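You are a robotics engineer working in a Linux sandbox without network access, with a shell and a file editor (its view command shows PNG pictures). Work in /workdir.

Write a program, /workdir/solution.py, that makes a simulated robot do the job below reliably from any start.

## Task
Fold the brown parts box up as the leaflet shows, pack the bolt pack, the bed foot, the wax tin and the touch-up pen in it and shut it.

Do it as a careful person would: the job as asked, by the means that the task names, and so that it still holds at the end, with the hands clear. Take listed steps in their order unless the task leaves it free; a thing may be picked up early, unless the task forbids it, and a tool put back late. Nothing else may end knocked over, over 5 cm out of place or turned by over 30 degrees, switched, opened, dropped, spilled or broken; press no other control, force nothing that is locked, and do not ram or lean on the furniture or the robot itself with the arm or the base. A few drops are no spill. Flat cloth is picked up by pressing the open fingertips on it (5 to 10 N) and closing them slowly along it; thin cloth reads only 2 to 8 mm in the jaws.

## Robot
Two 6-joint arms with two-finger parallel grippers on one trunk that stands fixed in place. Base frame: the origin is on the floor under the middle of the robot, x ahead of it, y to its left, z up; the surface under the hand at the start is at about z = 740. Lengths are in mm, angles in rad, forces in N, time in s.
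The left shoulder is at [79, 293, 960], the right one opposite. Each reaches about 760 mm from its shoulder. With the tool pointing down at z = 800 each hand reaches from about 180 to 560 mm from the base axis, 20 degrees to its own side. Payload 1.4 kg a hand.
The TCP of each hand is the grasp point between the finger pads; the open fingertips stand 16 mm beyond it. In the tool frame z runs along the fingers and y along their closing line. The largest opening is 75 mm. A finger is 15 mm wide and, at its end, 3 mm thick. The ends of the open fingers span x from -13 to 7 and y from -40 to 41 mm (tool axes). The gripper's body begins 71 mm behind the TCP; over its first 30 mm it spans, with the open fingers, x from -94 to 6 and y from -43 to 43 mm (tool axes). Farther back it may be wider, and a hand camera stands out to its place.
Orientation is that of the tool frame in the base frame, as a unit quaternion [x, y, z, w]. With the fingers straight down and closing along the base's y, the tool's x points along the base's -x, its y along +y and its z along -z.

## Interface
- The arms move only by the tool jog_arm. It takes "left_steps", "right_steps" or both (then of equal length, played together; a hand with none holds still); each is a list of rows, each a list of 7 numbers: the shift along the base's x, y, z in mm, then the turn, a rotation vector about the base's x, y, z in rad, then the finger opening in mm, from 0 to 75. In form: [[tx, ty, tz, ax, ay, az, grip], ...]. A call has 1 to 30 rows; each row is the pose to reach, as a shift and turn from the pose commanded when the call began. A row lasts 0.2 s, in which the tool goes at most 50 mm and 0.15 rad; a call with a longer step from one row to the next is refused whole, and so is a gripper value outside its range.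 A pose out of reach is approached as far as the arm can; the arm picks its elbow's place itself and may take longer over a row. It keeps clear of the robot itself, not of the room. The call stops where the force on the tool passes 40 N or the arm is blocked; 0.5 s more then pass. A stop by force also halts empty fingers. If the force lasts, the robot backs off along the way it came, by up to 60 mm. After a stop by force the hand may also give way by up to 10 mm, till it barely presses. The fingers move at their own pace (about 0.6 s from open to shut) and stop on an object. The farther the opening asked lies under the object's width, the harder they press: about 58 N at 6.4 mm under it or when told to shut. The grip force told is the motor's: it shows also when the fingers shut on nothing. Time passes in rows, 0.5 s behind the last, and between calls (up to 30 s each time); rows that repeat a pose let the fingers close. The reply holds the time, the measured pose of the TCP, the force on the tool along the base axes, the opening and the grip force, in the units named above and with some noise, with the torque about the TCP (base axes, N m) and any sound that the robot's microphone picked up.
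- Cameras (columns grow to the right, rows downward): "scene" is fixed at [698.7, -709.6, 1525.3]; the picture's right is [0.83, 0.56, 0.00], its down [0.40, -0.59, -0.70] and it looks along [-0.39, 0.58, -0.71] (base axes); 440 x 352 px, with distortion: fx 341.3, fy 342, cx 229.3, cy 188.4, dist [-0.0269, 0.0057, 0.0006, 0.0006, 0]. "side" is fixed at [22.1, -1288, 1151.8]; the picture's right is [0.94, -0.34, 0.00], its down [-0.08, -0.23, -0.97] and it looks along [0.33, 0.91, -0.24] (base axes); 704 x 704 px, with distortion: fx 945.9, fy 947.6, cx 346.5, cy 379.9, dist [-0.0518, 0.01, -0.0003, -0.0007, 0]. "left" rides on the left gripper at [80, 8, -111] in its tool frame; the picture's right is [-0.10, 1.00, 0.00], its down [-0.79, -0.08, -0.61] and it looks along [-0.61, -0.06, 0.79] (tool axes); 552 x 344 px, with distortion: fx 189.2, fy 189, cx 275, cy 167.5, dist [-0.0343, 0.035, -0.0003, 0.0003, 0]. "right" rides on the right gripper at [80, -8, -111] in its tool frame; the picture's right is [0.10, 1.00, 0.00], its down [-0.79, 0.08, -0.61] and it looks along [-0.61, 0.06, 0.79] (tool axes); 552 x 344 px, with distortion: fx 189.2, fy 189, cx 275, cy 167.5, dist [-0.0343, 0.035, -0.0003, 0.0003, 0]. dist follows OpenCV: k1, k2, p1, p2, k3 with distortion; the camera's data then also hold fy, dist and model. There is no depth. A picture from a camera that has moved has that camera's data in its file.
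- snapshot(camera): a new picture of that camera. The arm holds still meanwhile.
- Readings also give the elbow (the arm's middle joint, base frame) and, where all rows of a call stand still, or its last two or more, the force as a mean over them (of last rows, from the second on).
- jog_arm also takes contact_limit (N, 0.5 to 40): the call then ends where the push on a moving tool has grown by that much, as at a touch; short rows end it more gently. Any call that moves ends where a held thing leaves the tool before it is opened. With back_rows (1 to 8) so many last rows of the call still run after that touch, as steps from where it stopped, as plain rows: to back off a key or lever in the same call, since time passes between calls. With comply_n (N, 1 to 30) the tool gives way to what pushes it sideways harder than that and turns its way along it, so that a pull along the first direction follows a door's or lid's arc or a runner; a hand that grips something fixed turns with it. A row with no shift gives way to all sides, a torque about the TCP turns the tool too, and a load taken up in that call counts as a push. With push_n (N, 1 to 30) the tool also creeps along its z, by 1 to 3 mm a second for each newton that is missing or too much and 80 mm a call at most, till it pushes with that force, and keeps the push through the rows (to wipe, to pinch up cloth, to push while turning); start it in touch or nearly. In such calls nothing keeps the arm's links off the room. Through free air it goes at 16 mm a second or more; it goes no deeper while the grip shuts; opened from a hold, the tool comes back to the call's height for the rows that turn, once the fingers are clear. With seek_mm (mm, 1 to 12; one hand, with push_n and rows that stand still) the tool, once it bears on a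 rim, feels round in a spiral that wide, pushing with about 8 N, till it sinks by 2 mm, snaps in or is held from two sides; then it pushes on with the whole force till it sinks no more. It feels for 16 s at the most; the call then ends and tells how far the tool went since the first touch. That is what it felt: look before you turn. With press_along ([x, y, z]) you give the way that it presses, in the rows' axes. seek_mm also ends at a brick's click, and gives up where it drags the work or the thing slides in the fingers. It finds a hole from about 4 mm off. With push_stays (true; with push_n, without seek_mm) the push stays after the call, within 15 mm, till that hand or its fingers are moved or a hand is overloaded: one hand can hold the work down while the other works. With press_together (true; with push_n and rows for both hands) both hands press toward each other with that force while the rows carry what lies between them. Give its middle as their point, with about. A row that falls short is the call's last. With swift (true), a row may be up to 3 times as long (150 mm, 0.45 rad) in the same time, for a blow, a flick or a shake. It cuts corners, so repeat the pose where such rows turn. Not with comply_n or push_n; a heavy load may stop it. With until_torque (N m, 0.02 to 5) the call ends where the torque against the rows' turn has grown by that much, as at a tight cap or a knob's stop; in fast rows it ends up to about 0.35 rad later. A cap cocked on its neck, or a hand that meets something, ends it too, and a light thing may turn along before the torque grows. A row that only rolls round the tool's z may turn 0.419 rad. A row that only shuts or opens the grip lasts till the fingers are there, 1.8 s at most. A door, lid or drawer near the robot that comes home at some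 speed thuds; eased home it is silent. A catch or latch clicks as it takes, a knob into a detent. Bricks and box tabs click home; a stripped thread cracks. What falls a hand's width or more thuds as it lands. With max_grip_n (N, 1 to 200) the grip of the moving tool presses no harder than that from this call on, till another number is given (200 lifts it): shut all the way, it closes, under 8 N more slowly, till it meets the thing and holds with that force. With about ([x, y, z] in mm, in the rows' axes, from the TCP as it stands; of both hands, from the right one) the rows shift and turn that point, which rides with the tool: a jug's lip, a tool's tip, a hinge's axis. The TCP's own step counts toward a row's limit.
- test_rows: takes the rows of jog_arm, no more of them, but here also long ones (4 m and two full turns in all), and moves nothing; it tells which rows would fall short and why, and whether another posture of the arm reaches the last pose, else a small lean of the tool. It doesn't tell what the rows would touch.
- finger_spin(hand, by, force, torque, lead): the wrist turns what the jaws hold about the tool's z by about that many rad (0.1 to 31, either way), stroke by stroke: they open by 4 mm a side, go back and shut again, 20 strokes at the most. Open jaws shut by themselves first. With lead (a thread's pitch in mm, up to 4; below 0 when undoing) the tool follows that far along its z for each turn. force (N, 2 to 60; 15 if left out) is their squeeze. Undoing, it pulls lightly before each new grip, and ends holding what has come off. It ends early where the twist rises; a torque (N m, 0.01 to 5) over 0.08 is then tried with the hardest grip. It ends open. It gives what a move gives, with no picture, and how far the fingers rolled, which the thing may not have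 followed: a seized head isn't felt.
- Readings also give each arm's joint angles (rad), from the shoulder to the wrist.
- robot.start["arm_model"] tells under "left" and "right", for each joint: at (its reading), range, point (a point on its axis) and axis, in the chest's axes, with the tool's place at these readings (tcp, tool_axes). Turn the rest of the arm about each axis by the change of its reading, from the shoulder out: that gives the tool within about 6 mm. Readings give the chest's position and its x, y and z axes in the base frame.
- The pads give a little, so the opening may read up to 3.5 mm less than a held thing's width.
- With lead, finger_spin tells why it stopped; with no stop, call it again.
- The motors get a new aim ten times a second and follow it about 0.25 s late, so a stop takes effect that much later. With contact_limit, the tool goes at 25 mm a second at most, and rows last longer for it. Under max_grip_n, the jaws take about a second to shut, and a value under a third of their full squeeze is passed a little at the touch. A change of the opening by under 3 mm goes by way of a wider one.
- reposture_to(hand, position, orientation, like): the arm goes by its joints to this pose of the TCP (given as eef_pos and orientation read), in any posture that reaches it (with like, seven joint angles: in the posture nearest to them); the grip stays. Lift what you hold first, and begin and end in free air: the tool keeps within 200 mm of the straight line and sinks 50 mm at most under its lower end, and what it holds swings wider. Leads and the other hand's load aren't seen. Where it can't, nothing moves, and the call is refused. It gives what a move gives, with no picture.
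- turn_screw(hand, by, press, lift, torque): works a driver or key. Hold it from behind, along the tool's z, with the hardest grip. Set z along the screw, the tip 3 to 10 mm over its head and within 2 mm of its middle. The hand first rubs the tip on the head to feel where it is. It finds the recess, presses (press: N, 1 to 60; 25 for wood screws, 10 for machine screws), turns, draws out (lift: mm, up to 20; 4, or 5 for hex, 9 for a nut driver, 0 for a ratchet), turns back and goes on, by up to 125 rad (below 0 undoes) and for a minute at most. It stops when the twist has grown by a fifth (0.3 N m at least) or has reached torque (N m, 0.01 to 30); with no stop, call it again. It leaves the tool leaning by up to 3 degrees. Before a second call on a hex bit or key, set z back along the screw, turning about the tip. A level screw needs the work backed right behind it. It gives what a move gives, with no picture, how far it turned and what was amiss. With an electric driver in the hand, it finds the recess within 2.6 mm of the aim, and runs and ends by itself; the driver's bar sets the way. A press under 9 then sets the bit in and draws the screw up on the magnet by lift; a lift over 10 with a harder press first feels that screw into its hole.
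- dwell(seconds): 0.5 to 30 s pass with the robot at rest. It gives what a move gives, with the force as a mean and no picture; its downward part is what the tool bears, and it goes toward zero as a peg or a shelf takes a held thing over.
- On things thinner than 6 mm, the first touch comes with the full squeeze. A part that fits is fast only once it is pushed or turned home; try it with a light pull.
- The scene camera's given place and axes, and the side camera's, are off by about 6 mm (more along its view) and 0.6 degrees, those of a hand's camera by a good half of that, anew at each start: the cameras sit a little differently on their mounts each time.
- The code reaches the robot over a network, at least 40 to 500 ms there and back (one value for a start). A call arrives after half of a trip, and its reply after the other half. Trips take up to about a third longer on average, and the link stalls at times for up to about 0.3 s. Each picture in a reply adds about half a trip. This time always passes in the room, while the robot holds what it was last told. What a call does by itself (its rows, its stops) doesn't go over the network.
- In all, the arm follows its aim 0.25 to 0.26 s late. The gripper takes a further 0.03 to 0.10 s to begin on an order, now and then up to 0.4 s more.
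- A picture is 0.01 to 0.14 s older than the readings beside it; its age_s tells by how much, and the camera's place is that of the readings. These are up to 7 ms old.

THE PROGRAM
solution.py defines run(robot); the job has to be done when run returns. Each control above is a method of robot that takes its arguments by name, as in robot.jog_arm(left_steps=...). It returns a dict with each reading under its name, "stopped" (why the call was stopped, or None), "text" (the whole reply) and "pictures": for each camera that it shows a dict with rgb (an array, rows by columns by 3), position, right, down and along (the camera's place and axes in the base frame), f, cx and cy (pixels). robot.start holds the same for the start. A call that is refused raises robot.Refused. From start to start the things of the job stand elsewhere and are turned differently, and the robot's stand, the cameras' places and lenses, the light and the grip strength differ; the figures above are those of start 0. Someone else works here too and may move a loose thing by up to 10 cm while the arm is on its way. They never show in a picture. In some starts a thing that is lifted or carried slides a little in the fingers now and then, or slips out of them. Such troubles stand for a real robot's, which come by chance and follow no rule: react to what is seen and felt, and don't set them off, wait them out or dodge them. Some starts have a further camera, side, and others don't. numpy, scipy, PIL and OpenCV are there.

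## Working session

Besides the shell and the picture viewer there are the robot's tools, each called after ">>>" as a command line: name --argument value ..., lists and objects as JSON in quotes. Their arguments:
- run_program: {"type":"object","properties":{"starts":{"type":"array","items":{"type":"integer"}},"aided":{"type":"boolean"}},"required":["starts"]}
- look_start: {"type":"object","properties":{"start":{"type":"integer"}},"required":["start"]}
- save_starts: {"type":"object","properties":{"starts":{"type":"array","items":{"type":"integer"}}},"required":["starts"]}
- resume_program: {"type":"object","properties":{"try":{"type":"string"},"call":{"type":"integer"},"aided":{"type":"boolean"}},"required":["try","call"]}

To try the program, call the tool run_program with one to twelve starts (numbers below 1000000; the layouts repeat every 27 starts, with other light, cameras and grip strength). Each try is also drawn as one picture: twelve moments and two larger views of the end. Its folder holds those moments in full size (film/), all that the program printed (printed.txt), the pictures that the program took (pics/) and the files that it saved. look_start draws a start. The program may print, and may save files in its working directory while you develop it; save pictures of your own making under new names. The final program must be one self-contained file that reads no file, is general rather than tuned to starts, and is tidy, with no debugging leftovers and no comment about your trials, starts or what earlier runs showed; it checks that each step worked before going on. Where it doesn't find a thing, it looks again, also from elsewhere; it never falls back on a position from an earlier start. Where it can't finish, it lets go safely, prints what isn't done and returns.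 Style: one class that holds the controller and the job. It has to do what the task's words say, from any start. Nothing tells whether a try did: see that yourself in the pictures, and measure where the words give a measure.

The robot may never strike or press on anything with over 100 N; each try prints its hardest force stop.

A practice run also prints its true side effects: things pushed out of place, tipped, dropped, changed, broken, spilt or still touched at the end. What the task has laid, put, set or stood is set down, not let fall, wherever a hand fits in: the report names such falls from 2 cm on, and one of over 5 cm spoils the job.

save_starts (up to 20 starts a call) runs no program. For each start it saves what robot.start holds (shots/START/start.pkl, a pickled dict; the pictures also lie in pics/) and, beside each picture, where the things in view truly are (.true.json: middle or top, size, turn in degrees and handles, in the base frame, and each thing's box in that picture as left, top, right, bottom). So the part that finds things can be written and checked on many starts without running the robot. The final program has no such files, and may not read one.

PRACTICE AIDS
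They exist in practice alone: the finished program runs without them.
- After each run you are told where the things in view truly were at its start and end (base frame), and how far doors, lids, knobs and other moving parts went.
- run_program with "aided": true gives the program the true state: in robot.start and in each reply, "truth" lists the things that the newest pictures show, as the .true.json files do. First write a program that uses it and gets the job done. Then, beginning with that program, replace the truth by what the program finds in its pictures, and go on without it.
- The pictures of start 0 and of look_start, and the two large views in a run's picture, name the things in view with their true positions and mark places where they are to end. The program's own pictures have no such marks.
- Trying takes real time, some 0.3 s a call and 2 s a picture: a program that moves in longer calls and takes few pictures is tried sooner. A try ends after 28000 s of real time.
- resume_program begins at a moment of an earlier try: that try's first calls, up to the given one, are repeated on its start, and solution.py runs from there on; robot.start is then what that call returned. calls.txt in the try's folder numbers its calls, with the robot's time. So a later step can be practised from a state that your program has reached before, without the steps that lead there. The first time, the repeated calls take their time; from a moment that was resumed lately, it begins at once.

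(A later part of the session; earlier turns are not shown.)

>>> run_program --starts '[109,112,115,116,118,131,134,120,123,127]' --aided true

```text
start 109: the program ran to its end; ended at 1520 s after 905 calls; force stops 0; side effects: none; picture: runs/078_start109/film.png
truly, at the start (base frame, mm): brown parts box middle [531.0, -17.0, 741.0], turned 28.0 degrees; bolt pack middle [497.0, -391.0, 751.0], turned -147.0 degrees; brown parts box inside top [531.0, -15.0, 743.0], turned 28.0 degrees; bed foot middle [743.0, -221.0, 751.0], turned -111.0 degrees; wax tin middle [528.0, 456.0, 750.0], turned 70.0 degrees; touch-up pen middle [390.0, 360.0, 749.0], turned 94.0 degrees; brown parts box left side middle [428.0, -72.0, 741.0], turned to 0.0 degrees (shut 90.0, open 0.0); brown parts box left front ear middle [485.0, -180.0, 741.0], turned to -0.0 degrees (shut 90.0, open 0.0); brown parts box left lid wing middle [323.0, 148.0, 741.0], turned to 0.0 degrees (shut 90.0, open 0.0); brown parts box left back ear middle [371.0, 36.0, 741.0], turned to 0.0 degrees (shut 90.0, open 0.0); brown parts box front wall middle [588.0, -125.0, 741.0], turned to -0.0 degrees (shut 90.0, open 0.0); brown parts box wall top middle [602.0, -151.0, 741.0], turned to -0.0 degrees (shut 90.0, open 0.0); brown parts box inner wall middle [615.0, -176.0, 741.0], turned to 0.0 degrees (shut 90.0, open 0.0); brown parts box lid middle [420.0, 195.0, 741.0], turned to 0.0 degrees (shut 90.0, open 0.0); brown parts box back wall middle [474.0, 91.0, 741.0], turned to -0.0 degrees (shut 90.0, open 0.0); brown parts box lid flap middle [367.0, 294.0, 741.0], turned to 0.0 degrees (shut 90.0, open 0.0)
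truly, at the end (base frame, mm): brown parts box middle [398.0, -17.0, 741.0], turned 4.0 degrees; brown parts box wall top middle [404.0, -111.0, 793.0], turned to 81.7 degrees (shut 90.0, open 0.0); brown parts box front wall middle [404.0, -114.0, 767.0], turned to 89.5 degrees (shut 90.0, open 0.0); brown parts box inner wall middle [404.0, -107.0, 768.0], turned to 97.4 degrees (shut 90.0, open 0.0); brown parts box back wall middle [392.0, 79.0, 767.0], turned to 90.5 degrees (shut 90.0, open 0.0); brown parts box lid middle [398.0, -13.0, 789.0], turned to 91.6 degrees (shut 90.0, open 0.0); brown parts box left lid wing middle [311.0, -21.0, 769.0], turned to 90.9 degrees (shut 90.0, open 0.0); brown parts box left side middle [307.0, -23.0, 767.0], turned to 89.5 degrees (shut 90.0, open 0.0); brown parts box right lid wing middle [486.0, -10.0, 769.0], turned to 88.0 degrees (shut 90.0, open 0.0); brown parts box right side middle [489.0, -11.0, 767.0], turned to 89.9 degrees (shut 90.0, open 0.0)
truly, parts that move: brown parts box left side turns from 90 (shut) to 0 (open) degrees: 0 at the start, -0.1 to 146.5 on the way, 89.5 at the end; brown parts box left front ear turns from 90 (shut) to 0 (open) degrees: -0 at the start, -26.4 to 136.1 on the way, 89.6 at the end; brown parts box left lid wing turns from 90 (shut) to 0 (open) degrees: 0 at the start, 0 to 152.2 on the way, 90.9 at the end; brown parts box left back ear turns from 90 (shut) to 0 (open) degrees: 0 at the start, -25 to 149.7 on the way, 90 at the end; brown parts box front wall turns from 90 (shut) to 0 (open) degrees: -0 at the start, -2.7 to 90.5 on the way, 89.5 at the end; brown parts box wall top turns from 90 (shut) to 0 (open) degrees: -0 at the start, -0 to 105.9 on the way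, 81.7 at the end; brown parts box inner wall turns from 90 (shut) to 0 (open) degrees: 0 at the start, 0 to 110 on the way, 97.4 at the end; brown parts box lid turns from 90 (shut) to 0 (open) degrees: 0 at the start, -4.9 to 91.6 on the way, 91.6 at the end

start 112: the program ran to its end; ended at 1267 s after 833 calls; force stops 0; side effects: none; picture: runs/078_start112/film.png
truly, at the start (base frame, mm): brown parts box middle [484.0, -69.0, 741.0], turned 28.0 degrees; bolt pack middle [361.0, -354.0, 751.0], turned 169.0 degrees; brown parts box inside top [483.0, -68.0, 743.0], turned 28.0 degrees; bed foot middle [636.0, -308.0, 751.0], turned 143.0 degrees; wax tin middle [659.0, 95.0, 750.0], turned 94.0 degrees; touch-up pen middle [525.0, 301.0, 749.0], turned 93.0 degrees; brown parts box left lid wing middle [275.0, 95.0, 741.0], turned to 0.0 degrees (shut 90.0, open 0.0); brown parts box lid middle [372.0, 142.0, 741.0], turned to -0.0 degrees (shut 90.0, open 0.0); brown parts box left side middle [380.0, -124.0, 741.0], turned to 0.0 degrees (shut 90.0, open 0.0); brown parts box left front ear middle [438.0, -232.0, 741.0], turned to -0.0 degrees (shut 90.0, open 0.0); brown parts box lid flap middle [319.0, 241.0, 741.0], turned to 0.0 degrees (shut 90.0, open 0.0); brown parts box left back ear middle [323.0, -17.0, 741.0], turned to 0.0 degrees (shut 90.0, open 0.0); brown parts box back wall middle [426.0, 39.0, 741.0], turned to -0.0 degrees (shut 90.0, open 0.0); brown parts box right lid wing middle [465.0, 195.0, 741.0], turned to 0.0 degrees (shut 90.0, open 0.0); brown parts box front wall middle [541.0, -178.0, 741.0], turned to -0.0 degrees (shut 90.0, open 0.0); brown parts box right back ear middle [530.0, 93.0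, 741.0], turned to 0.0 degrees (shut 90.0, open 0.0)
truly, at the end (base frame, mm): brown parts box middle [394.0, -16.0, 741.0], turned 3.0 degrees; bolt pack middle [439.0, -10.0, 754.0], turned -87.0 degrees; brown parts box inside top [394.0, -14.0, 743.0], turned 3.0 degrees; bed foot middle [349.0, -52.0, 754.0], turned 93.0 degrees; wax tin middle [659.0, 95.0, 750.0], turned 94.0 degrees; touch-up pen middle [510.0, 408.0, 749.0], turned 90.0 degrees; brown parts box left side middle [302.0, -20.0, 767.0], turned to 89.1 degrees (shut 90.0, open 0.0); brown parts box wall top middle [399.0, -109.0, 793.0], turned to 79.3 degrees (shut 90.0, open 0.0); brown parts box inner wall middle [398.0, -105.0, 769.0], turned to 99.7 degrees (shut 90.0, open 0.0); brown parts box front wall middle [399.0, -112.0, 767.0], turned to 89.5 degrees (shut 90.0, open 0.0); brown parts box left back ear middle [326.0, 75.0, 767.0], turned to 89.7 degrees (shut 90.0, open 0.0); brown parts box lid flap middle [382.0, 237.0, 917.0], turned to 88.3 degrees (shut 90.0, open 0.0); brown parts box back wall middle [388.0, 101.0, 758.0], turned to 40.0 degrees (shut 90.0, open 0.0); brown parts box right side middle [486.0, -11.0, 767.0], turned to 88.8 degrees (shut 90.0, open 0.0); brown parts box right back ear middle [453.0, 83.0, 768.0], turned to 84.9 degrees (shut 90.0, open 0.0); brown parts box left lid wing middle [298.0, 170.0, 855.0], turned to 90.5 degrees (shut 90.0, open 0.0)
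truly, parts that move: brown parts box left lid wing turns from 90 (shut) to 0 (open) degrees: 0 at the start, 0 to 151.5 on the way, 90.5 at the end; brown parts box lid turns from 90 (shut) to 0 (open) degrees: -0 at the start, -1.5 to 17.7 on the way, 4.1 at the end; brown parts box left side turns from 90 (shut) to 0 (open) degrees: 0 at the start, -0.1 to 145.8 on the way, 89.1 at the end; brown parts box left front ear turns from 90 (shut) to 0 (open) degrees: -0 at the start, -24.5 to 136.8 on the way, 89.6 at the end; brown parts box lid flap turns from 90 (shut) to 0 (open) degrees: 0 at the start, 0 to 148.3 on the way, 88.3 at the end; brown parts box left back ear turns from 90 (shut) to 0 (open) degrees: 0 at the start, -23 to 150.1 on the way, 89.7 at the end; brown parts box back wall turns from 90 (shut) to 0 (open) degrees: -0 at the start, -2.9 to 90.5 on the way, 40 at the end; brown parts box right lid wing turns from 90 (shut) to 0 (open) degrees: 0 at the start, 0 to 147.1 on the way, 87.6 at the end

start 115: the program ran to its end; ended at 1901 s after 983 calls; force stops 1, the hardest at 40 N; side effects: none; picture: runs/078_start115/film.png
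truly, at the start (base frame, mm): brown parts box middle [510.0, -180.0, 741.0], turned -12.0 degrees; bolt pack middle [777.0, -364.0, 751.0], turned 168.0 degrees; brown parts box inside top [511.0, -179.0, 743.0], turned -12.0 degrees; bed foot middle [554.0, -534.0, 751.0], turned -45.0 degrees; wax tin middle [598.0, 286.0, 750.0], turned 89.0 degrees; touch-up pen middle [492.0, 261.0, 749.0], turned 84.0 degrees; brown parts box left front ear middle [369.0, -275.0, 741.0], turned to -0.0 degrees (shut 90.0, open 0.0); brown parts box left side middle [396.0, -155.0, 741.0], turned to 0.0 degrees (shut 90.0, open 0.0); brown parts box front wall middle [484.0, -300.0, 741.0], turned to -0.0 degrees (shut 90.0, open 0.0); brown parts box wall top middle [478.0, -328.0, 741.0], turned to -0.0 degrees (shut 90.0, open 0.0); brown parts box inner wall middle [471.0, -356.0, 741.0], turned to 0.0 degrees (shut 90.0, open 0.0); brown parts box left back ear middle [422.0, -36.0, 741.0], turned to 0.0 degrees (shut 90.0, open 0.0); brown parts box back wall middle [537.0, -61.0, 741.0], turned to -0.0 degrees (shut 90.0, open 0.0); brown parts box right front ear middle [598.0, -325.0, 741.0], turned to -0.0 degrees (shut 90.0, open 0.0); brown parts box right side middle [625.0, -206.0, 741.0], turned to 0.0 degrees (shut 90.0, open 0.0); brown parts box lid flap middle [586.0, 163.0, 741.0], turned to 0.0 degrees (shut 90.0, open 0.0)
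truly, at the end (base frame, mm): brown parts box middle [421.0, -13.0, 741.0], turned 1.0 degrees; bolt pack middle [466.0, 19.0, 754.0], turned -88.0 degrees; brown parts box inside top [421.0, -12.0, 743.0], turned 1.0 degrees; bed foot middle [370.0, -46.0, 754.0], turned -89.0 degrees; wax tin middle [371.0, 24.0, 753.0], turned 155.0 degrees; touch-up pen middle [421.0, -8.0, 752.0], turned 1.0 degrees; brown parts box lid flap middle [416.0, 255.0, 904.0], turned to 86.3 degrees (shut 90.0, open 0.0); brown parts box left lid wing middle [329.0, 184.0, 848.0], turned to 85.8 degrees (shut 90.0, open 0.0); brown parts box lid middle [417.0, 195.0, 830.0], turned to -0.7 degrees (shut 90.0, open 0.0); brown parts box wall top middle [423.0, -107.0, 793.0], turned to 80.4 degrees (shut 90.0, open 0.0); brown parts box front wall middle [423.0, -110.0, 767.0], turned to 89.5 degrees (shut 90.0, open 0.0); brown parts box inner wall middle [423.0, -103.0, 769.0], turned to 98.7 degrees (shut 90.0, open 0.0); brown parts box right lid wing middle [505.0, 187.0, 848.0], turned to 88.1 degrees (shut 90.0, open 0.0); brown parts box left back ear middle [356.0, 79.0, 768.0], turned to 89.7 degrees (shut 90.0, open 0.0); brown parts box left side middle [329.0, -15.0, 767.0], turned to 88.7 degrees (shut 90.0, open 0.0); brown parts box back wall middle [419.0, 103.0, 758.0], turned to 38.7 degrees (shut 90.0, open 0.0)
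truly, parts that move: brown parts box left front ear turns from 90 (shut) to 0 (open) degrees: -0 at the start, -17.5 to 137.7 on the way, 89.6 at the end; brown parts box left side turns from 90 (shut) to 0 (open) degrees: 0 at the start, -0.2 to 142.6 on the way, 88.7 at the end; brown parts box front wall turns from 90 (shut) to 0 (open) degrees: -0 at the start, -3.8 to 90.5 on the way, 89.5 at the end; brown parts box wall top turns from 90 (shut) to 0 (open) degrees: -0 at the start, -0 to 103.9 on the way, 80.4 at the end; brown parts box inner wall turns from 90 (shut) to 0 (open) degrees: 0 at the start, 0 to 110.3 on the way, 98.7 at the end; brown parts box left back ear turns from 90 (shut) to 0 (open) degrees: 0 at the start, -13.9 to 150.4 on the way, 89.7 at the end; brown parts box back wall turns from 90 (shut) to 0 (open) degrees: -0 at the start, -3.8 to 90.5 on the way, 38.7 at the end; brown parts box right front ear turns from 90 (shut) to 0 (open) degrees: -0 at the start, -41.5 to 136.2 on the way, 89.6 at the end

start 116: the program ran to its end; ended at 1379 s after 884 calls; force stops 0; side effects: none; picture: runs/078_start116/film.png
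truly, at the start (base frame, mm): brown parts box middle [503.0, -5.0, 741.0], turned 27.0 degrees; bolt pack middle [776.0, -351.0, 751.0], turned 103.0 degrees; brown parts box inside top [503.0, -4.0, 743.0], turned 27.0 degrees; bed foot middle [409.0, -373.0, 751.0], turned 28.0 degrees; wax tin middle [696.0, 442.0, 750.0], turned -170.0 degrees; touch-up pen middle [588.0, 345.0, 749.0], turned 97.0 degrees; brown parts box left front ear middle [455.0, -168.0, 741.0], turned to -0.0 degrees (shut 90.0, open 0.0); brown parts box left side middle [399.0, -58.0, 741.0], turned to 0.0 degrees (shut 90.0, open 0.0); brown parts box front wall middle [559.0, -114.0, 741.0], turned to -0.0 degrees (shut 90.0, open 0.0); brown parts box wall top middle [572.0, -140.0, 741.0], turned to -0.0 degrees (shut 90.0, open 0.0); brown parts box left back ear middle [344.0, 50.0, 741.0], turned to 0.0 degrees (shut 90.0, open 0.0); brown parts box inner wall middle [585.0, -165.0, 741.0], turned to -0.0 degrees (shut 90.0, open 0.0); brown parts box lid flap middle [344.0, 308.0, 741.0], turned to 0.0 degrees (shut 90.0, open 0.0); brown parts box back wall middle [448.0, 104.0, 741.0], turned to -0.0 degrees (shut 90.0, open 0.0); brown parts box right front ear middle [663.0, -62.0, 741.0], turned to -0.0 degrees (shut 90.0, open 0.0); brown parts box right side middle [608.0, 48.0, 741.0], turned to 0.0 degrees (shut 90.0, open 0.0)
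truly, at the end (base frame, mm): brown parts box middle [419.0, -20.0, 741.0], turned 2.0 degrees; bolt pack middle [749.0, -357.0, 762.0], turned 101.0 degrees; brown parts box inside top [419.0, -19.0, 743.0], turned 2.0 degrees; bed foot middle [427.0, -459.0, 751.0], turned 1.0 degrees; wax tin middle [696.0, 442.0, 750.0], turned -170.0 degrees; brown parts box lid middle [410.0, 188.0, 830.0], turned to -1.3 degrees (shut 90.0, open 0.0); brown parts box lid flap middle [408.0, 247.0, 903.0], turned to 89.8 degrees (shut 90.0, open 0.0); brown parts box left lid wing middle [324.0, 175.0, 848.0], turned to 90.2 degrees (shut 90.0, open 0.0); brown parts box right lid wing middle [498.0, 182.0, 848.0], turned to 88.5 degrees (shut 90.0, open 0.0); brown parts box back wall middle [414.0, 96.0, 758.0], turned to 39.2 degrees (shut 90.0, open 0.0); brown parts box left back ear middle [352.0, 70.0, 768.0], turned to 89.9 degrees (shut 90.0, open 0.0); brown parts box right back ear middle [479.0, 78.0, 768.0], turned to 84.6 degrees (shut 90.0, open 0.0); sealed parcel middle [940.0, -444.0, 821.0], turned -94.0 degrees; sealed parcel middle [940.0, -440.0, 767.0], turned -87.0 degrees; brown parts box left side middle [327.0, -24.0, 767.0], turned to 88.7 degrees (shut 90.0, open 0.0); brown parts box right side middle [511.0, -17.0, 767.0], turned to 88.7 degrees (shut 90.0, open 0.0)
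truly, parts that move: brown parts box left front ear turns from 90 (shut) to 0 (open) degrees: -0 at the start, -7.1 to 137.4 on the way, 89.6 at the end; brown parts box left side turns from 90 (shut) to 0 (open) degrees: 0 at the start, -0.2 to 139.4 on the way, 88.7 at the end; brown parts box front wall turns from 90 (shut) to 0 (open) degrees: -0 at the start, -5.1 to 90.5 on the way, 89.6 at the end; brown parts box wall top turns from 90 (shut) to 0 (open) degrees: -0 at the start, -0 to 97.7 on the way, 78.3 at the end; brown parts box left back ear turns from 90 (shut) to 0 (open) degrees: 0 at the start, -6.7 to 150.4 on the way, 89.9 at the end; brown parts box inner wall turns from 90 (shut) to 0 (open) degrees: -0 at the start, -0 to 109.5 on the way, 100.7 at the end; brown parts box lid flap turns from 90 (shut) to 0 (open) degrees: 0 at the start, 0 to 150.8 on the way, 89.8 at the end; brown parts box back wall turns from 90 (shut) to 0 (open) degrees: -0 at the start, -2.9 to 90.5 on the way, 39.2 at the end

start 118: the program ran to its end; ended at 1728 s after 907 calls; force stops 0; side effects: none; picture: runs/078_start118/film.png
truly, at the start (base frame, mm): brown parts box middle [478.0, -180.0, 741.0], turned -8.0 degrees; bolt pack middle [397.0, -425.0, 751.0], turned 130.0 degrees; brown parts box inside top [479.0, -178.0, 743.0], turned -8.0 degrees; bed foot middle [763.0, -470.0, 751.0], turned -43.0 degrees; wax tin middle [545.0, 379.0, 750.0], turned -124.0 degrees; touch-up pen middle [516.0, 283.0, 749.0], turned 73.0 degrees; brown parts box left front ear middle [345.0, -285.0, 741.0], turned to -0.0 degrees (shut 90.0, open 0.0); brown parts box left side middle [362.0, -164.0, 741.0], turned to 0.0 degrees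 (shut 90.0, open 0.0); brown parts box front wall middle [461.0, -301.0, 741.0], turned to -0.0 degrees (shut 90.0, open 0.0); brown parts box wall top middle [457.0, -330.0, 741.0], turned to -0.0 degrees (shut 90.0, open 0.0); brown parts box inner wall middle [453.0, -358.0, 741.0], turned to 0.0 degrees (shut 90.0, open 0.0); brown parts box left back ear middle [380.0, -43.0, 741.0], turned to 0.0 degrees (shut 90.0, open 0.0); brown parts box back wall middle [496.0, -59.0, 741.0], turned to -0.0 degrees (shut 90.0, open 0.0); brown parts box right front ear middle [577.0, -318.0, 741.0], turned to -0.0 degrees (shut 90.0, open 0.0); brown parts box right side middle [594.0, -196.0, 741.0], turned to 0.0 degrees (shut 90.0, open 0.0); brown parts box left lid wing middle [406.0, 75.0, 741.0], turned to 0.0 degrees (shut 90.0, open 0.0)
truly, at the end (base frame, mm): brown parts box middle [428.0, -12.0, 741.0], turned 2.0 degrees; bolt pack middle [475.0, -7.0, 754.0], turned -89.0 degrees; brown parts box inside top [428.0, -10.0, 743.0], turned 2.0 degrees; bed foot middle [380.0, -44.0, 754.0], turned -89.0 degrees; wax tin middle [378.0, 29.0, 753.0], turned 120.0 degrees; touch-up pen middle [432.0, -7.0, 752.0], turned -178.0 degrees; brown parts box lid flap middle [420.0, 251.0, 908.0], turned to 87.7 degrees (shut 90.0, open 0.0); brown parts box left lid wing middle [335.0, 182.0, 849.0], turned to 89.5 degrees (shut 90.0, open 0.0); brown parts box lid middle [422.0, 195.0, 831.0], turned to 5.5 degrees (shut 90.0, open 0.0); brown parts box wall top middle [430.0, -105.0, 793.0], turned to 82.9 degrees (shut 90.0, open 0.0); brown parts box front wall middle [430.0, -109.0, 767.0], turned to 89.5 degrees (shut 90.0, open 0.0); brown parts box inner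 wall middle [430.0, -101.0, 768.0], turned to 96.2 degrees (shut 90.0, open 0.0); brown parts box right lid wing middle [510.0, 187.0, 849.0], turned to 87.2 degrees (shut 90.0, open 0.0); brown parts box left back ear middle [361.0, 80.0, 768.0], turned to 89.6 degrees (shut 90.0, open 0.0); brown parts box left side middle [336.0, -14.0, 767.0], turned to 88.8 degrees (shut 90.0, open 0.0); brown parts box back wall middle [424.0, 106.0, 756.0], turned to 35.5 degrees (shut 90.0, open 0.0)
truly, parts that move: brown parts box left front ear turns from 90 (shut) to 0 (open) degrees: -0 at the start, -16.7 to 136.4 on the way, 89.6 at the end; brown parts box left side turns from 90 (shut) to 0 (open) degrees: 0 at the start, -0.3 to 142.2 on the way, 88.8 at the end; brown parts box front wall turns from 90 (shut) to 0 (open) degrees: -0 at the start, -3 to 90.5 on the way, 89.5 at the end; brown parts box wall top turns from 90 (shut) to 0 (open) degrees: -0 at the start, -0 to 107.6 on the way, 82.9 at the end; brown parts box inner wall turns from 90 (shut) to 0 (open) degrees: 0 at the start, 0 to 109.6 on the way, 96.2 at the end; brown parts box left back ear turns from 90 (shut) to 0 (open) degrees: 0 at the start, -13.2 to 150.5 on the way, 89.6 at the end; brown parts box back wall turns from 90 (shut) to 0 (open) degrees: -0 at the start, -2.6 to 90.5 on the way, 35.5 at the end; brown parts box right front ear turns from 90 (shut) to 0 (open) degrees: -0 at the start, -41.5 to 137.6 on the way, 89.6 at the end

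start 131: the program ran to its end; ended at 1582 s after 940 calls; force stops 1, the hardest at 40 N; side effects: none; picture: runs/078_start131/film.png
truly, at the start (base frame, mm): brown parts box middle [507.0, -58.0, 741.0], turned 2.0 degrees; bolt pack middle [514.0, -434.0, 751.0], turned -30.0 degrees; brown parts box inside top [506.0, -56.0, 743.0], turned 2.0 degrees; bed foot middle [378.0, -322.0, 751.0], turned 94.0 degrees; wax tin middle [778.0, 403.0, 750.0], turned -121.0 degrees; touch-up pen middle [455.0, 452.0, 749.0], turned 62.0 degrees; brown parts box left front ear middle [395.0, -185.0, 741.0], turned to -0.0 degrees (shut 90.0, open 0.0); brown parts box left side middle [389.0, -63.0, 741.0], turned to 0.0 degrees (shut 90.0, open 0.0); brown parts box front wall middle [512.0, -180.0, 741.0], turned to -0.0 degrees (shut 90.0, open 0.0); brown parts box wall top middle [513.0, -209.0, 741.0], turned to -0.0 degrees (shut 90.0, open 0.0); brown parts box inner wall middle [514.0, -237.0, 741.0], turned to 0.0 degrees (shut 90.0, open 0.0); brown parts box left back ear middle [384.0, 59.0, 741.0], turned to 0.0 degrees (shut 90.0, open 0.0); brown parts box right front ear middle [629.0, -175.0, 741.0], turned to -0.0 degrees (shut 90.0, open 0.0); brown parts box back wall middle [501.0, 64.0, 741.0], turned to -0.0 degrees (shut 90.0, open 0.0); brown parts box lid flap middle [492.0, 293.0, 741.0], turned to 0.0 degrees (shut 90.0, open 0.0); brown parts box right side middle [624.0, -53.0, 741.0], turned to 0.0 degrees (shut 90.0, open 0.0)
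truly, at the end (base frame, mm): brown parts box middle [396.0, -11.0, 741.0], turned 5.0 degrees; bolt pack middle [445.0, -5.0, 754.0], turned 95.0 degrees; brown parts box inside top [396.0, -9.0, 743.0], turned 5.0 degrees; bed foot middle [354.0, -48.0, 754.0], turned -176.0 degrees; wax tin middle [753.0, 397.0, 766.0], turned -82.0 degrees; touch-up pen middle [455.0, 452.0, 749.0], turned 62.0 degrees; brown parts box left side middle [305.0, -18.0, 767.0], turned to 90.0 degrees (shut 90.0, open 0.0); brown parts box wall top middle [404.0, -104.0, 793.0], turned to 81.9 degrees (shut 90.0, open 0.0); brown parts box inner wall middle [403.0, -100.0, 768.0], turned to 97.2 degrees (shut 90.0, open 0.0); brown parts box front wall middle [404.0, -107.0, 767.0], turned to 89.5 degrees (shut 90.0, open 0.0); brown parts box left back ear middle [326.0, 77.0, 767.0], turned to 89.9 degrees (shut 90.0, open 0.0); brown parts box right side middle [487.0, -3.0, 767.0], turned to 91.0 degrees (shut 90.0, open 0.0); brown parts box back wall middle [387.0, 105.0, 758.0], turned to 39.0 degrees (shut 90.0, open 0.0); brown parts box right back ear middle [451.0, 88.0, 766.0], turned to 89.0 degrees (shut 90.0, open 0.0); brown parts box left lid wing middle [292.0, 181.0, 847.0], turned to 85.4 degrees (shut 90.0, open 0.0); brown parts box lid middle [379.0, 197.0, 829.0], turned to -1.5 degrees (shut 90.0, open 0.0)
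truly, parts that move: brown parts box left front ear turns from 90 (shut) to 0 (open) degrees: -0 at the start, -27.9 to 137.1 on the way, 89.6 at the end; brown parts box left side turns from 90 (shut) to 0 (open) degrees: 0 at the start, -0.2 to 147.1 on the way, 90 at the end; brown parts box front wall turns from 90 (shut) to 0 (open) degrees: -0 at the start, -5.1 to 90.5 on the way, 89.5 at the end; brown parts box wall top turns from 90 (shut) to 0 (open) degrees: -0 at the start, -0 to 96.8 on the way, 81.9 at the end; brown parts box inner wall turns from 90 (shut) to 0 (open) degrees: 0 at the start, 0 to 109.9 on the way, 97.2 at the end; brown parts box left back ear turns from 90 (shut) to 0 (open) degrees: 0 at the start, -26.9 to 150.5 on the way, 89.9 at the end; brown parts box right front ear turns from 90 (shut) to 0 (open) degrees: -0 at the start, -42.6 to 137.2 on the way, 89.6 at the end; brown parts box back wall turns from 90 (shut) to 0 (open) degrees: -0 at the start, -3.5 to 90.6 on the way, 39 at the end

start 134: the program ran to its end; ended at 824 s after 297 calls; force stops 0; side effects: none; picture: runs/078_start134/film.png
truly, at the start (base frame, mm): brown parts box middle [379.0, 116.0, 741.0], turned 162.0 degrees; bolt pack middle [659.0, -206.0, 751.0], turned 8.0 degrees; brown parts box inside top [379.0, 115.0, 743.0], turned 162.0 degrees; bed foot middle [483.0, -290.0, 751.0], turned -94.0 degrees; wax tin middle [345.0, 539.0, 750.0], turned 41.0 degrees; touch-up pen middle [382.0, 400.0, 749.0], turned 122.0 degrees; brown parts box right front ear middle [305.0, 269.0, 741.0], turned to -0.0 degrees (shut 90.0, open 0.0); brown parts box lid flap middle [271.0, -219.0, 741.0], turned to 0.0 degrees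 (shut 90.0, open 0.0); brown parts box right side middle [268.0, 152.0, 741.0], turned to 0.0 degrees (shut 90.0, open 0.0); brown parts box front wall middle [417.0, 233.0, 741.0], turned to -0.0 degrees (shut 90.0, open 0.0); brown parts box wall top middle [426.0, 260.0, 741.0], turned to -0.0 degrees (shut 90.0, open 0.0); brown parts box inner wall middle [434.0, 287.0, 741.0], turned to 0.0 degrees (shut 90.0, open 0.0); brown parts box left lid wing middle [407.0, -148.0, 741.0], turned to 0.0 degrees (shut 90.0, open 0.0); brown parts box right back ear middle [231.0, 36.0, 741.0], turned to 0.0 degrees (shut 90.0, open 0.0); brown parts box lid middle [306.0, -112.0, 741.0], turned to 0.0 degrees (shut 90.0, open 0.0); brown parts box left front ear middle [528.0, 197.0, 741.0], turned to -0.0 degrees (shut 90.0, open 0.0)
truly, at the end (base frame, mm): brown parts box middle [362.0, 86.0, 742.0], turned 167.0 degrees; bolt pack middle [659.0, -206.0, 751.0], turned 8.0 degrees; brown parts box inside top [361.0, 84.0, 743.0], turned 167.0 degrees; bed foot middle [485.0, -427.0, 751.0], turned -90.0 degrees; wax tin middle [345.0, 539.0, 750.0], turned 41.0 degrees; touch-up pen middle [396.0, 438.0, 749.0], turned 90.0 degrees; brown parts box wall top middle [395.0, 233.0, 742.0], turned to 1.0 degrees (shut 90.0, open 0.0); brown parts box right front ear middle [273.0, 222.0, 764.0], turned to 47.0 degrees (shut 90.0, open 0.0); brown parts box inner wall middle [402.0, 261.0, 742.0], turned to 0.9 degrees (shut 90.0, open 0.0); brown parts box front wall middle [389.0, 205.0, 742.0], turned to -1.0 degrees (shut 90.0, open 0.0); brown parts box left front ear middle [481.0, 183.0, 768.0], turned to -6.5 degrees (shut 90.0, open 0.0); brown parts box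 lid flap middle [283.0, -257.0, 742.0], turned to 0.1 degrees (shut 90.0, open 0.0); brown parts box left lid wing middle [411.0, -175.0, 742.0], turned to 0.1 degrees (shut 90.0, open 0.0); brown parts box lid middle [308.0, -148.0, 741.0], turned to -0.0 degrees (shut 90.0, open 0.0); brown parts box left side middle [451.0, 65.0, 768.0], turned to 89.8 degrees (shut 90.0, open 0.0); brown parts box right side middle [247.0, 112.0, 742.0], turned to 0.0 degrees (shut 90.0, open 0.0)
truly, parts that move: brown parts box right front ear turns from 90 (shut) to 0 (open) degrees: -0 at the start, -0 to 84.4 on the way, 47 at the end; brown parts box lid flap turns from 90 (shut) to 0 (open) degrees: 0 at the start, 0 to 0.1 on the way, 0.1 at the end; brown parts box right side turns from 90 (shut) to 0 (open) degrees: 0 at the start, -0.1 to 3.6 on the way, 0 at the end; brown parts box front wall turns from 90 (shut) to 0 (open) degrees: -0 at the start, -2.4 to 0.3 on the way, -1 at the end; brown parts box wall top turns from 90 (shut) to 0 (open) degrees: -0 at the start, -0 to 1.4 on the way, 1 at the end; brown parts box inner wall turns from 90 (shut) to 0 (open) degrees: 0 at the start, 0 to 1.4 on the way, 0.9 at the end; brown parts box left lid wing turns from 90 (shut) to 0 (open) degrees: 0 at the start, 0 to 0.1 on the way, 0.1 at the end; brown parts box right back ear turns from 90 (shut) to 0 (open) degrees: 0 at the start, 0 to 1.3 on the way, 0.8 at the end

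start 120: the program ran to its end; ended at 1473 s after 885 calls; force stops 0; side effects: none; picture: runs/078_start120/film.png
truly, at the start (base frame, mm): brown parts box middle [401.0, -129.0, 741.0], turned -6.0 degrees; bolt pack middle [381.0, -455.0, 751.0], turned -88.0 degrees; brown parts box inside top [401.0, -127.0, 743.0], turned -6.0 degrees; bed foot middle [504.0, -456.0, 751.0], turned 14.0 degrees; wax tin middle [473.0, 306.0, 750.0], turned 84.0 degrees; touch-up pen middle [280.0, 379.0, 749.0], turned 120.0 degrees; brown parts box left front ear middle [271.0, -238.0, 741.0], turned to -0.0 degrees (shut 90.0, open 0.0); brown parts box left side middle [284.0, -116.0, 741.0], turned to 0.0 degrees (shut 90.0, open 0.0); brown parts box front wall middle [387.0, -250.0, 741.0], turned to -0.0 degrees (shut 90.0, open 0.0); brown parts box wall top middle [384.0, -279.0, 741.0], turned to -0.0 degrees (shut 90.0, open 0.0); brown parts box inner wall middle [381.0, -307.0, 741.0], turned to 0.0 degrees (shut 90.0, open 0.0); brown parts box lid flap middle [439.0, 221.0, 741.0], turned to 0.0 degrees (shut 90.0, open 0.0); brown parts box left back ear middle [298.0, 5.0, 741.0], turned to 0.0 degrees (shut 90.0, open 0.0); brown parts box back wall middle [414.0, -7.0, 741.0], turned to -0.0 degrees (shut 90.0, open 0.0); brown parts box right front ear middle [504.0, -263.0, 741.0], turned to -0.0 degrees (shut 90.0, open 0.0); brown parts box right side middle [517.0, -142.0, 741.0], turned to 0.0 degrees (shut 90.0, open 0.0)
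truly, at the end (base frame, mm): brown parts box middle [406.0, -11.0, 741.0], turned 7.0 degrees; bed foot middle [353.0, -50.0, 754.0], turned 7.0 degrees; brown parts box wall top middle [417.0, -104.0, 793.0], turned to 84.5 degrees (shut 90.0, open 0.0); brown parts box lid flap middle [416.0, -96.0, 779.0], turned to 88.9 degrees (shut 90.0, open 0.0); brown parts box front wall middle [418.0, -108.0, 767.0], turned to 89.5 degrees (shut 90.0, open 0.0); brown parts box back wall middle [395.0, 86.0, 767.0], turned to 87.3 degrees (shut 90.0, open 0.0); brown parts box lid middle [405.0, -4.0, 796.0], turned to 90.4 degrees (shut 90.0, open 0.0); brown parts box left lid wing middle [319.0, -19.0, 776.0], turned to 89.8 degrees (shut 90.0, open 0.0); brown parts box left side middle [315.0, -22.0, 767.0], turned to 89.5 degrees (shut 90.0, open 0.0); brown parts box right side middle [497.0, 0.0, 767.0], turned to 89.5 degrees (shut 90.0, open 0.0); leaflet middle [714.0, -19.0, 873.0], turned -81.0 degrees
truly, parts that move: brown parts box left front ear turns from 90 (shut) to 0 (open) degrees: -0 at the start, -18.8 to 136.2 on the way, 89.6 at the end; brown parts box left side turns from 90 (shut) to 0 (open) degrees: 0 at the start, -0.2 to 143.1 on the way, 89.5 at the end; brown parts box front wall turns from 90 (shut) to 0 (open) degrees: -0 at the start, -3.9 to 90.5 on the way, 89.5 at the end; brown parts box wall top turns from 90 (shut) to 0 (open) degrees: -0 at the start, -0 to 108.3 on the way, 84.5 at the end; brown parts box inner wall turns from 90 (shut) to 0 (open) degrees: 0 at the start, 0 to 110.2 on the way, 94.6 at the end; brown parts box lid flap turns from 90 (shut) to 0 (open) degrees: 0 at the start, 0 to 148.3 on the way,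 88.9 at the end; brown parts box left back ear turns from 90 (shut) to 0 (open) degrees: 0 at the start, -14.9 to 149.6 on the way, 89.4 at the end; brown parts box back wall turns from 90 (shut) to 0 (open) degrees: -0 at the start, -3.3 to 90.5 on the way, 87.3 at the end

start 123: the program ran to its end; ended at 1585 s after 1026 calls; force stops 1, the hardest at 40 N; side effects: none; picture: runs/078_start123/film.png
truly, at the start (base frame, mm): brown parts box middle [464.0, -139.0, 741.0], turned -4.0 degrees; bolt pack middle [629.0, -332.0, 751.0], turned -19.0 degrees; brown parts box inside top [464.0, -137.0, 743.0], turned -4.0 degrees; bed foot middle [448.0, -510.0, 751.0], turned 169.0 degrees; wax tin middle [311.0, 259.0, 750.0], turned -12.0 degrees; touch-up pen middle [438.0, 350.0, 749.0], turned 116.0 degrees; brown parts box left front ear middle [338.0, -252.0, 741.0], turned to -0.0 degrees (shut 90.0, open 0.0); brown parts box left side middle [347.0, -130.0, 741.0], turned to 0.0 degrees (shut 90.0, open 0.0); brown parts box front wall middle [454.0, -261.0, 741.0], turned to -0.0 degrees (shut 90.0, open 0.0); brown parts box wall top middle [452.0, -290.0, 741.0], turned to -0.0 degrees (shut 90.0, open 0.0); brown parts box inner wall middle [450.0, -318.0, 741.0], turned to 0.0 degrees (shut 90.0, open 0.0); brown parts box left back ear middle [356.0, -9.0, 741.0], turned to 0.0 degrees (shut 90.0, open 0.0); brown parts box left lid wing middle [375.0, 111.0, 741.0], turned to 0.0 degrees (shut 90.0, open 0.0); brown parts box right front ear middle [571.0, -270.0, 741.0], turned to -0.0 degrees (shut 90.0, open 0.0); brown parts box back wall middle [473.0, -17.0, 741.0], turned to -0.0 degrees (shut 90.0, open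 0.0); brown parts box right side middle [580.0, -148.0, 741.0], turned to 0.0 degrees (shut 90.0, open 0.0)
truly, at the end (base frame, mm): brown parts box middle [393.0, -22.0, 741.0], turned 1.0 degrees; wax tin middle [347.0, 16.0, 753.0], turned -30.0 degrees; brown parts box wall top middle [395.0, -115.0, 793.0], turned to 79.8 degrees (shut 90.0, open 0.0); brown parts box lid flap middle [395.0, -107.0, 780.0], turned to 89.2 degrees (shut 90.0, open 0.0); brown parts box front wall middle [395.0, -118.0, 767.0], turned to 89.5 degrees (shut 90.0, open 0.0); brown parts box back wall middle [391.0, 76.0, 767.0], turned to 87.3 degrees (shut 90.0, open 0.0); brown parts box lid middle [393.0, -14.0, 797.0], turned to 89.9 degrees (shut 90.0, open 0.0); brown parts box left lid wing middle [305.0, -21.0, 777.0], turned to 87.9 degrees (shut 90.0, open 0.0); brown parts box left side middle [301.0, -24.0, 767.0], turned to 89.6 degrees (shut 90.0, open 0.0); brown parts box right lid wing middle [481.0, -17.0, 777.0], turned to 88.0 degrees (shut 90.0, open 0.0); brown parts box right side middle [485.0, -20.0, 767.0], turned to 89.6 degrees (shut 90.0, open 0.0)
truly, parts that move: brown parts box left front ear turns from 90 (shut) to 0 (open) degrees: -0 at the start, -21.4 to 137.8 on the way, 89.6 at the end; brown parts box left side turns from 90 (shut) to 0 (open) degrees: 0 at the start, -0.1 to 144.1 on the way, 89.6 at the end; brown parts box front wall turns from 90 (shut) to 0 (open) degrees: -0 at the start, -5.1 to 90.5 on the way, 89.5 at the end; brown parts box wall top turns from 90 (shut) to 0 (open) degrees: -0 at the start, -0 to 96.9 on the way, 79.8 at the end; brown parts box inner wall turns from 90 (shut) to 0 (open) degrees: 0 at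 the start, 0 to 109.5 on the way, 99.3 at the end; brown parts box left back ear turns from 90 (shut) to 0 (open) degrees: 0 at the start, -18.5 to 149.3 on the way, 89.4 at the end; brown parts box left lid wing turns from 90 (shut) to 0 (open) degrees: 0 at the start, 0 to 145.6 on the way, 87.9 at the end; brown parts box right front ear turns from 90 (shut) to 0 (open) degrees: -0 at the start, -43.4 to 137 on the way, 89.6 at the end

start 127: the program ran to its end; ended at 1419 s after 876 calls; force stops 0; side effects: none; picture: runs/078_start127/film.png
truly, at the start (base frame, mm): brown parts box middle [485.0, -220.0, 741.0], turned 22.0 degrees; bolt pack middle [538.0, -541.0, 751.0], turned -25.0 degrees; brown parts box inside top [484.0, -219.0, 743.0], turned 22.0 degrees; bed foot middle [438.0, -484.0, 751.0], turned 154.0 degrees; wax tin middle [364.0, 190.0, 750.0], turned 124.0 degrees; touch-up pen middle [562.0, 201.0, 749.0], turned 74.0 degrees; brown parts box left lid wing middle [295.0, -35.0, 741.0], turned to 0.0 degrees (shut 90.0, open 0.0); brown parts box left side middle [376.0, -264.0, 741.0], turned to 0.0 degrees (shut 90.0, open 0.0); brown parts box left back ear middle [331.0, -151.0, 741.0], turned to 0.0 degrees (shut 90.0, open 0.0); brown parts box lid flap middle [354.0, 106.0, 741.0], turned to 0.0 degrees (shut 90.0, open 0.0); brown parts box lid middle [396.0, 2.0, 741.0], turned to 0.0 degrees (shut 90.0, open 0.0); brown parts box left front ear middle [421.0, -377.0, 741.0], turned to -0.0 degrees (shut 90.0, open 0.0); brown parts box back wall middle [439.0, -107.0, 741.0], turned to -0.0 degrees (shut 90.0, open 0.0); brown parts box right lid wing middle [494.0, 45.0, 741.0], turned to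 0.0 degrees (shut 90.0, open 0.0); brown parts box front wall middle [530.0, -334.0, 741.0], turned to -0.0 degrees (shut 90.0, open 0.0); brown parts box wall top middle [541.0, -361.0, 741.0], turned to -0.0 degrees (shut 90.0, open 0.0)
truly, at the end (base frame, mm): brown parts box middle [401.0, -9.0, 741.0], turned 2.0 degrees; brown parts box wall top middle [405.0, -103.0, 793.0], turned to 82.2 degrees (shut 90.0, open 0.0); brown parts box lid flap middle [404.0, -94.0, 777.0], turned to 88.5 degrees (shut 90.0, open 0.0); brown parts box front wall middle [405.0, -106.0, 767.0], turned to 89.5 degrees (shut 90.0, open 0.0); brown parts box back wall middle [397.0, 89.0, 767.0], turned to 87.4 degrees (shut 90.0, open 0.0); brown parts box left back ear middle [334.0, 82.0, 767.0], turned to 89.4 degrees (shut 90.0, open 0.0); brown parts box lid middle [401.0, -2.0, 795.0], turned to 90.8 degrees (shut 90.0, open 0.0); brown parts box left lid wing middle [314.0, -9.0, 775.0], turned to 91.1 degrees (shut 90.0, open 0.0); brown parts box left side middle [309.0, -13.0, 767.0], turned to 89.5 degrees (shut 90.0, open 0.0); brown parts box right side middle [493.0, -5.0, 767.0], turned to 89.5 degrees (shut 90.0, open 0.0)
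truly, parts that move: brown parts box left lid wing turns from 90 (shut) to 0 (open) degrees: 0 at the start, 0 to 152.7 on the way, 91.1 at the end; brown parts box left side turns from 90 (shut) to 0 (open) degrees: 0 at the start, -0.1 to 146.5 on the way, 89.5 at the end; brown parts box left back ear turns from 90 (shut) to 0 (open) degrees: 0 at the start, -25.1 to 149.8 on the way, 89.4 at the end; brown parts box lid flap turns from 90 (shut) to 0 (open) degrees: 0 at the start, 0 to 142.5 on the way, 88.5 at the end; brown parts box lid turns from 90 (shut) to 0 (open) degrees: 0 at the start, -1.8 to 91.6 on the way, 90.8 at the end; brown parts box left front ear turns from 90 (shut) to 0 (open) degrees: -0 at the start, -26.7 to 137.5 on the way, 89.6 at the end; brown parts box back wall turns from 90 (shut) to 0 (open) degrees: -0 at the start, -3 to 90.6 on the way, 87.4 at the end; brown parts box right lid wing turns from 90 (shut) to 0 (open) degrees: 0 at the start, 0 to 147.3 on the way, 88 at the end
```

```bash
cd /workdir && python3 sm.py 78
```

```text
start109 t1519 r1408 c102 Apack Apen sl + Lfe+:20 +:36 Fside+:90 Lfe-:21 +:28 Fside-:88 sl Tfe:82/80 Tbe:79/89 +:90/89 sl Rfront top roll! sl Fwing+:88 Fwing-:82 sharpening wing- Fflap:88 sl Rback:40/3 Ppack Pfoot Ptin Ppen shut:90/92 END
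start112 t1228 r1310 c96 Apack Apen sl Lfe+:20 +:35 Fside+:90 Lfe-:4 +:23 +:36 Fside-:87 sl Tfe:81/81 Tbe:85/89 Rfront top roll! sl Fwing+:88 Fwing-:79 sharpening wing- Fflap:89 sl Rback:41/4 Ppack Pfoot Ptin[M701 tin is out of reach] +[M701 tin is out of reach] +[M701 tin is out of reach] +[M701 tin is out of reach] +[M701 tin is out of reach] +[M701 tin is out of reach] +[M701 tin is out of reach] +[M701 tin is out of reach; GAVE UP Unfinished('packing the wax tin')]
start115 t1862 r1817 c259 Atin Apen sl Lfe+:20 +:35 Fside+:90 sl Lfe-:21 +:36 Fside-:85 sl Tfe:81/82 +:85/82[M311 fingers missed fe-] +:85/82[M339 fingers missed fe-] Tbe:85/89 Rfront top roll! sl Fwing+:89 Fwing-:86 Fflap:87 sl Rback:41/-1 Ppack[M678 726 ['stopped in row 18 (right hand): the force on the tool passed its l; a hand met something] + Pfoot Ptin[M832 tin has moved] + Ppen shut:39/-1[M930 left hand found no clear way] +:39/-1[M947 left hand found no clear way] +:39/-1[M956 left hand found no clear way] +:39/-1[M965 left hand found no clear way] +:39/-1[M974 left hand found no clear way; GAVE UP Unfinished('shutting the lid')]
start116 t1354 r1388 c122 Afoot Apen sl + Lfe+:20 +:32 Fside+:90 sl Lfe-:0 +:20 +:32 Fside-:83 sl Tfe:81/82 Tbe:82/90 sl Rfront top roll! sl Fwing+:89 Fwing-:80 sharpening wing- Fflap:90 sl Rback:39/-1 Ppack[M678 pack is no longer where it was] +[M712 pack is no longer where it was] +[M735 pack is no longer where it was] +[M759 pack is no longer where it was] +[M783 pack is no longer where it was] +[M807 pack is no longer where it was] +[M831 pack is no longer where it was] +[M855 pack is no longer where it was; GAVE UP Unfinished('packing the bolt pack')]
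start118 t1685 r1677 c233 Apack[M26 pack is no longer where it was] + Apen sl Lfe+:20 +:35 Fside+:90 sl Lfe-:21 +:35 Fside-:85 sl Tfe:82/81 Tbe:86/90 Rfront top roll! sl Fwing+:88 Fwing-:79 sharpening wing- Fflap:88 sl Rback:41/5 Ppack Pfoot Ptin[M754 obs.69e7] Ppen[M798 pen has moved] + shut:36/6[M854 left hand found no clear way] +:35/6[M871 left hand found no clear way] +:36/6[M880 left hand found no clear way] +:36/6[M889 left hand found no clear way] +:36/6[M898 left hand found no clear way; GAVE UP Unfinished('shutting the lid')]
start120 t1472 r1399 c100 Atin Apen sl[M81 OOR] + Lfe+:20 +:26 Fside+:91 Lfe-:20 +:26 Fside-:85 sl Tfe:82/80 Tbe:82/89 sl Rfront top roll! sl + Fwing+:88 Fwing-:82 sharpening wing- Fflap:89 sl Rback:44/-1 Ppack Pfoot Ptin Ppen shut:87/90[M827 obs.65e1] END
start123 t1584 r1535 c117 Atin Apen sl Lfe+:20 +:36 Fside+:90 Lfe-:21 +:37 Fside-:86 sl Tfe:81/82 Tbe:80/89 sl Rfront[M356 obs.63e8; obs.47e19; box is no longer where it was] +[M386 obs.61e16; obs.48e14; box is no longer where it was; OOR] + top roll[M479 511 ['stopped in row 2 (right hand): the force on the tool passed its li; a hand met something] +[M513 inner did not go down] +! sl Fwing+:88 Fwing-:80 sharpening wing- Fflap:90 sl + Rback:40/-1 Ppack Pfoot[M851 OOR] Ptin Ppen shut:87/90 END
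start127 t1419 r1370 c106 Atin Apen sl Lfe+:20 +:34 Fside+:91 Lfe-:20 +:8 +:26 +:39 Fside-:88 sl Tfe:81/82 Tbe:81/89 sl Rfront top roll! sl Fwing+:88 Fwing-:82 sharpening wing- Fflap:85 sl Rback:39/5 Ppack Pfoot Ptin Ppen shut:87/91 END
start131 t1548 r1486 c100 Apack Afoot sl Lfe+:20 +:35 Fside+:90 Lfe-:21 +:20[M170 183 ['stopped in row 5 (right hand): the force on the tool passed its li; a hand met something] +:32 Fside-:88 sl Tfe:81/81 Tbe:80/89 +:89/89 sl Rfront top roll! sl Fwing+:88[M510 obs.62e1] Fwing-:86 Fflap:88 sl Rback:43/-2 Ppack Pfoot Ptin[M730 tin is no longer where it was] +[M767 tin is no longer where it was] +[M791 tin is no longer where it was] +[M815 tin is no longer where it was] +[M839 tin is no longer where it was] +[M863 tin is no longer where it was] +[M887 tin is no longer where it was] +[M911 tin is no longer where it was; GAVE UP Unfinished('packing the wax tin')]
start134 t788 r944 c434 Afoot Apen sl Lfe+:21 +:36 Fside+:90 Lfe-:21 +:8 +:26 +:47 Fside-:0[M227 hands have no room to pass side-] +:0[M237 hands have no room to pass side-] Fside-:0[M243 hands have no room to pass side-] +:0[M249 hands have no room to pass side-] Fside-:0[M255 hands have no room to pass side-] +:0[M261 hands have no room to pass side-] Fside-:0[M267 hands have no room to pass side-] +:0[M273 hands have no room to pass side-] Fside-:0[M279 hands have no room to pass side-] +:0[M285 hands have no room to pass side-] Fside-:0[M291 hands have no room to pass side-; GAVE UP Unfinished('folding the side-')]
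```

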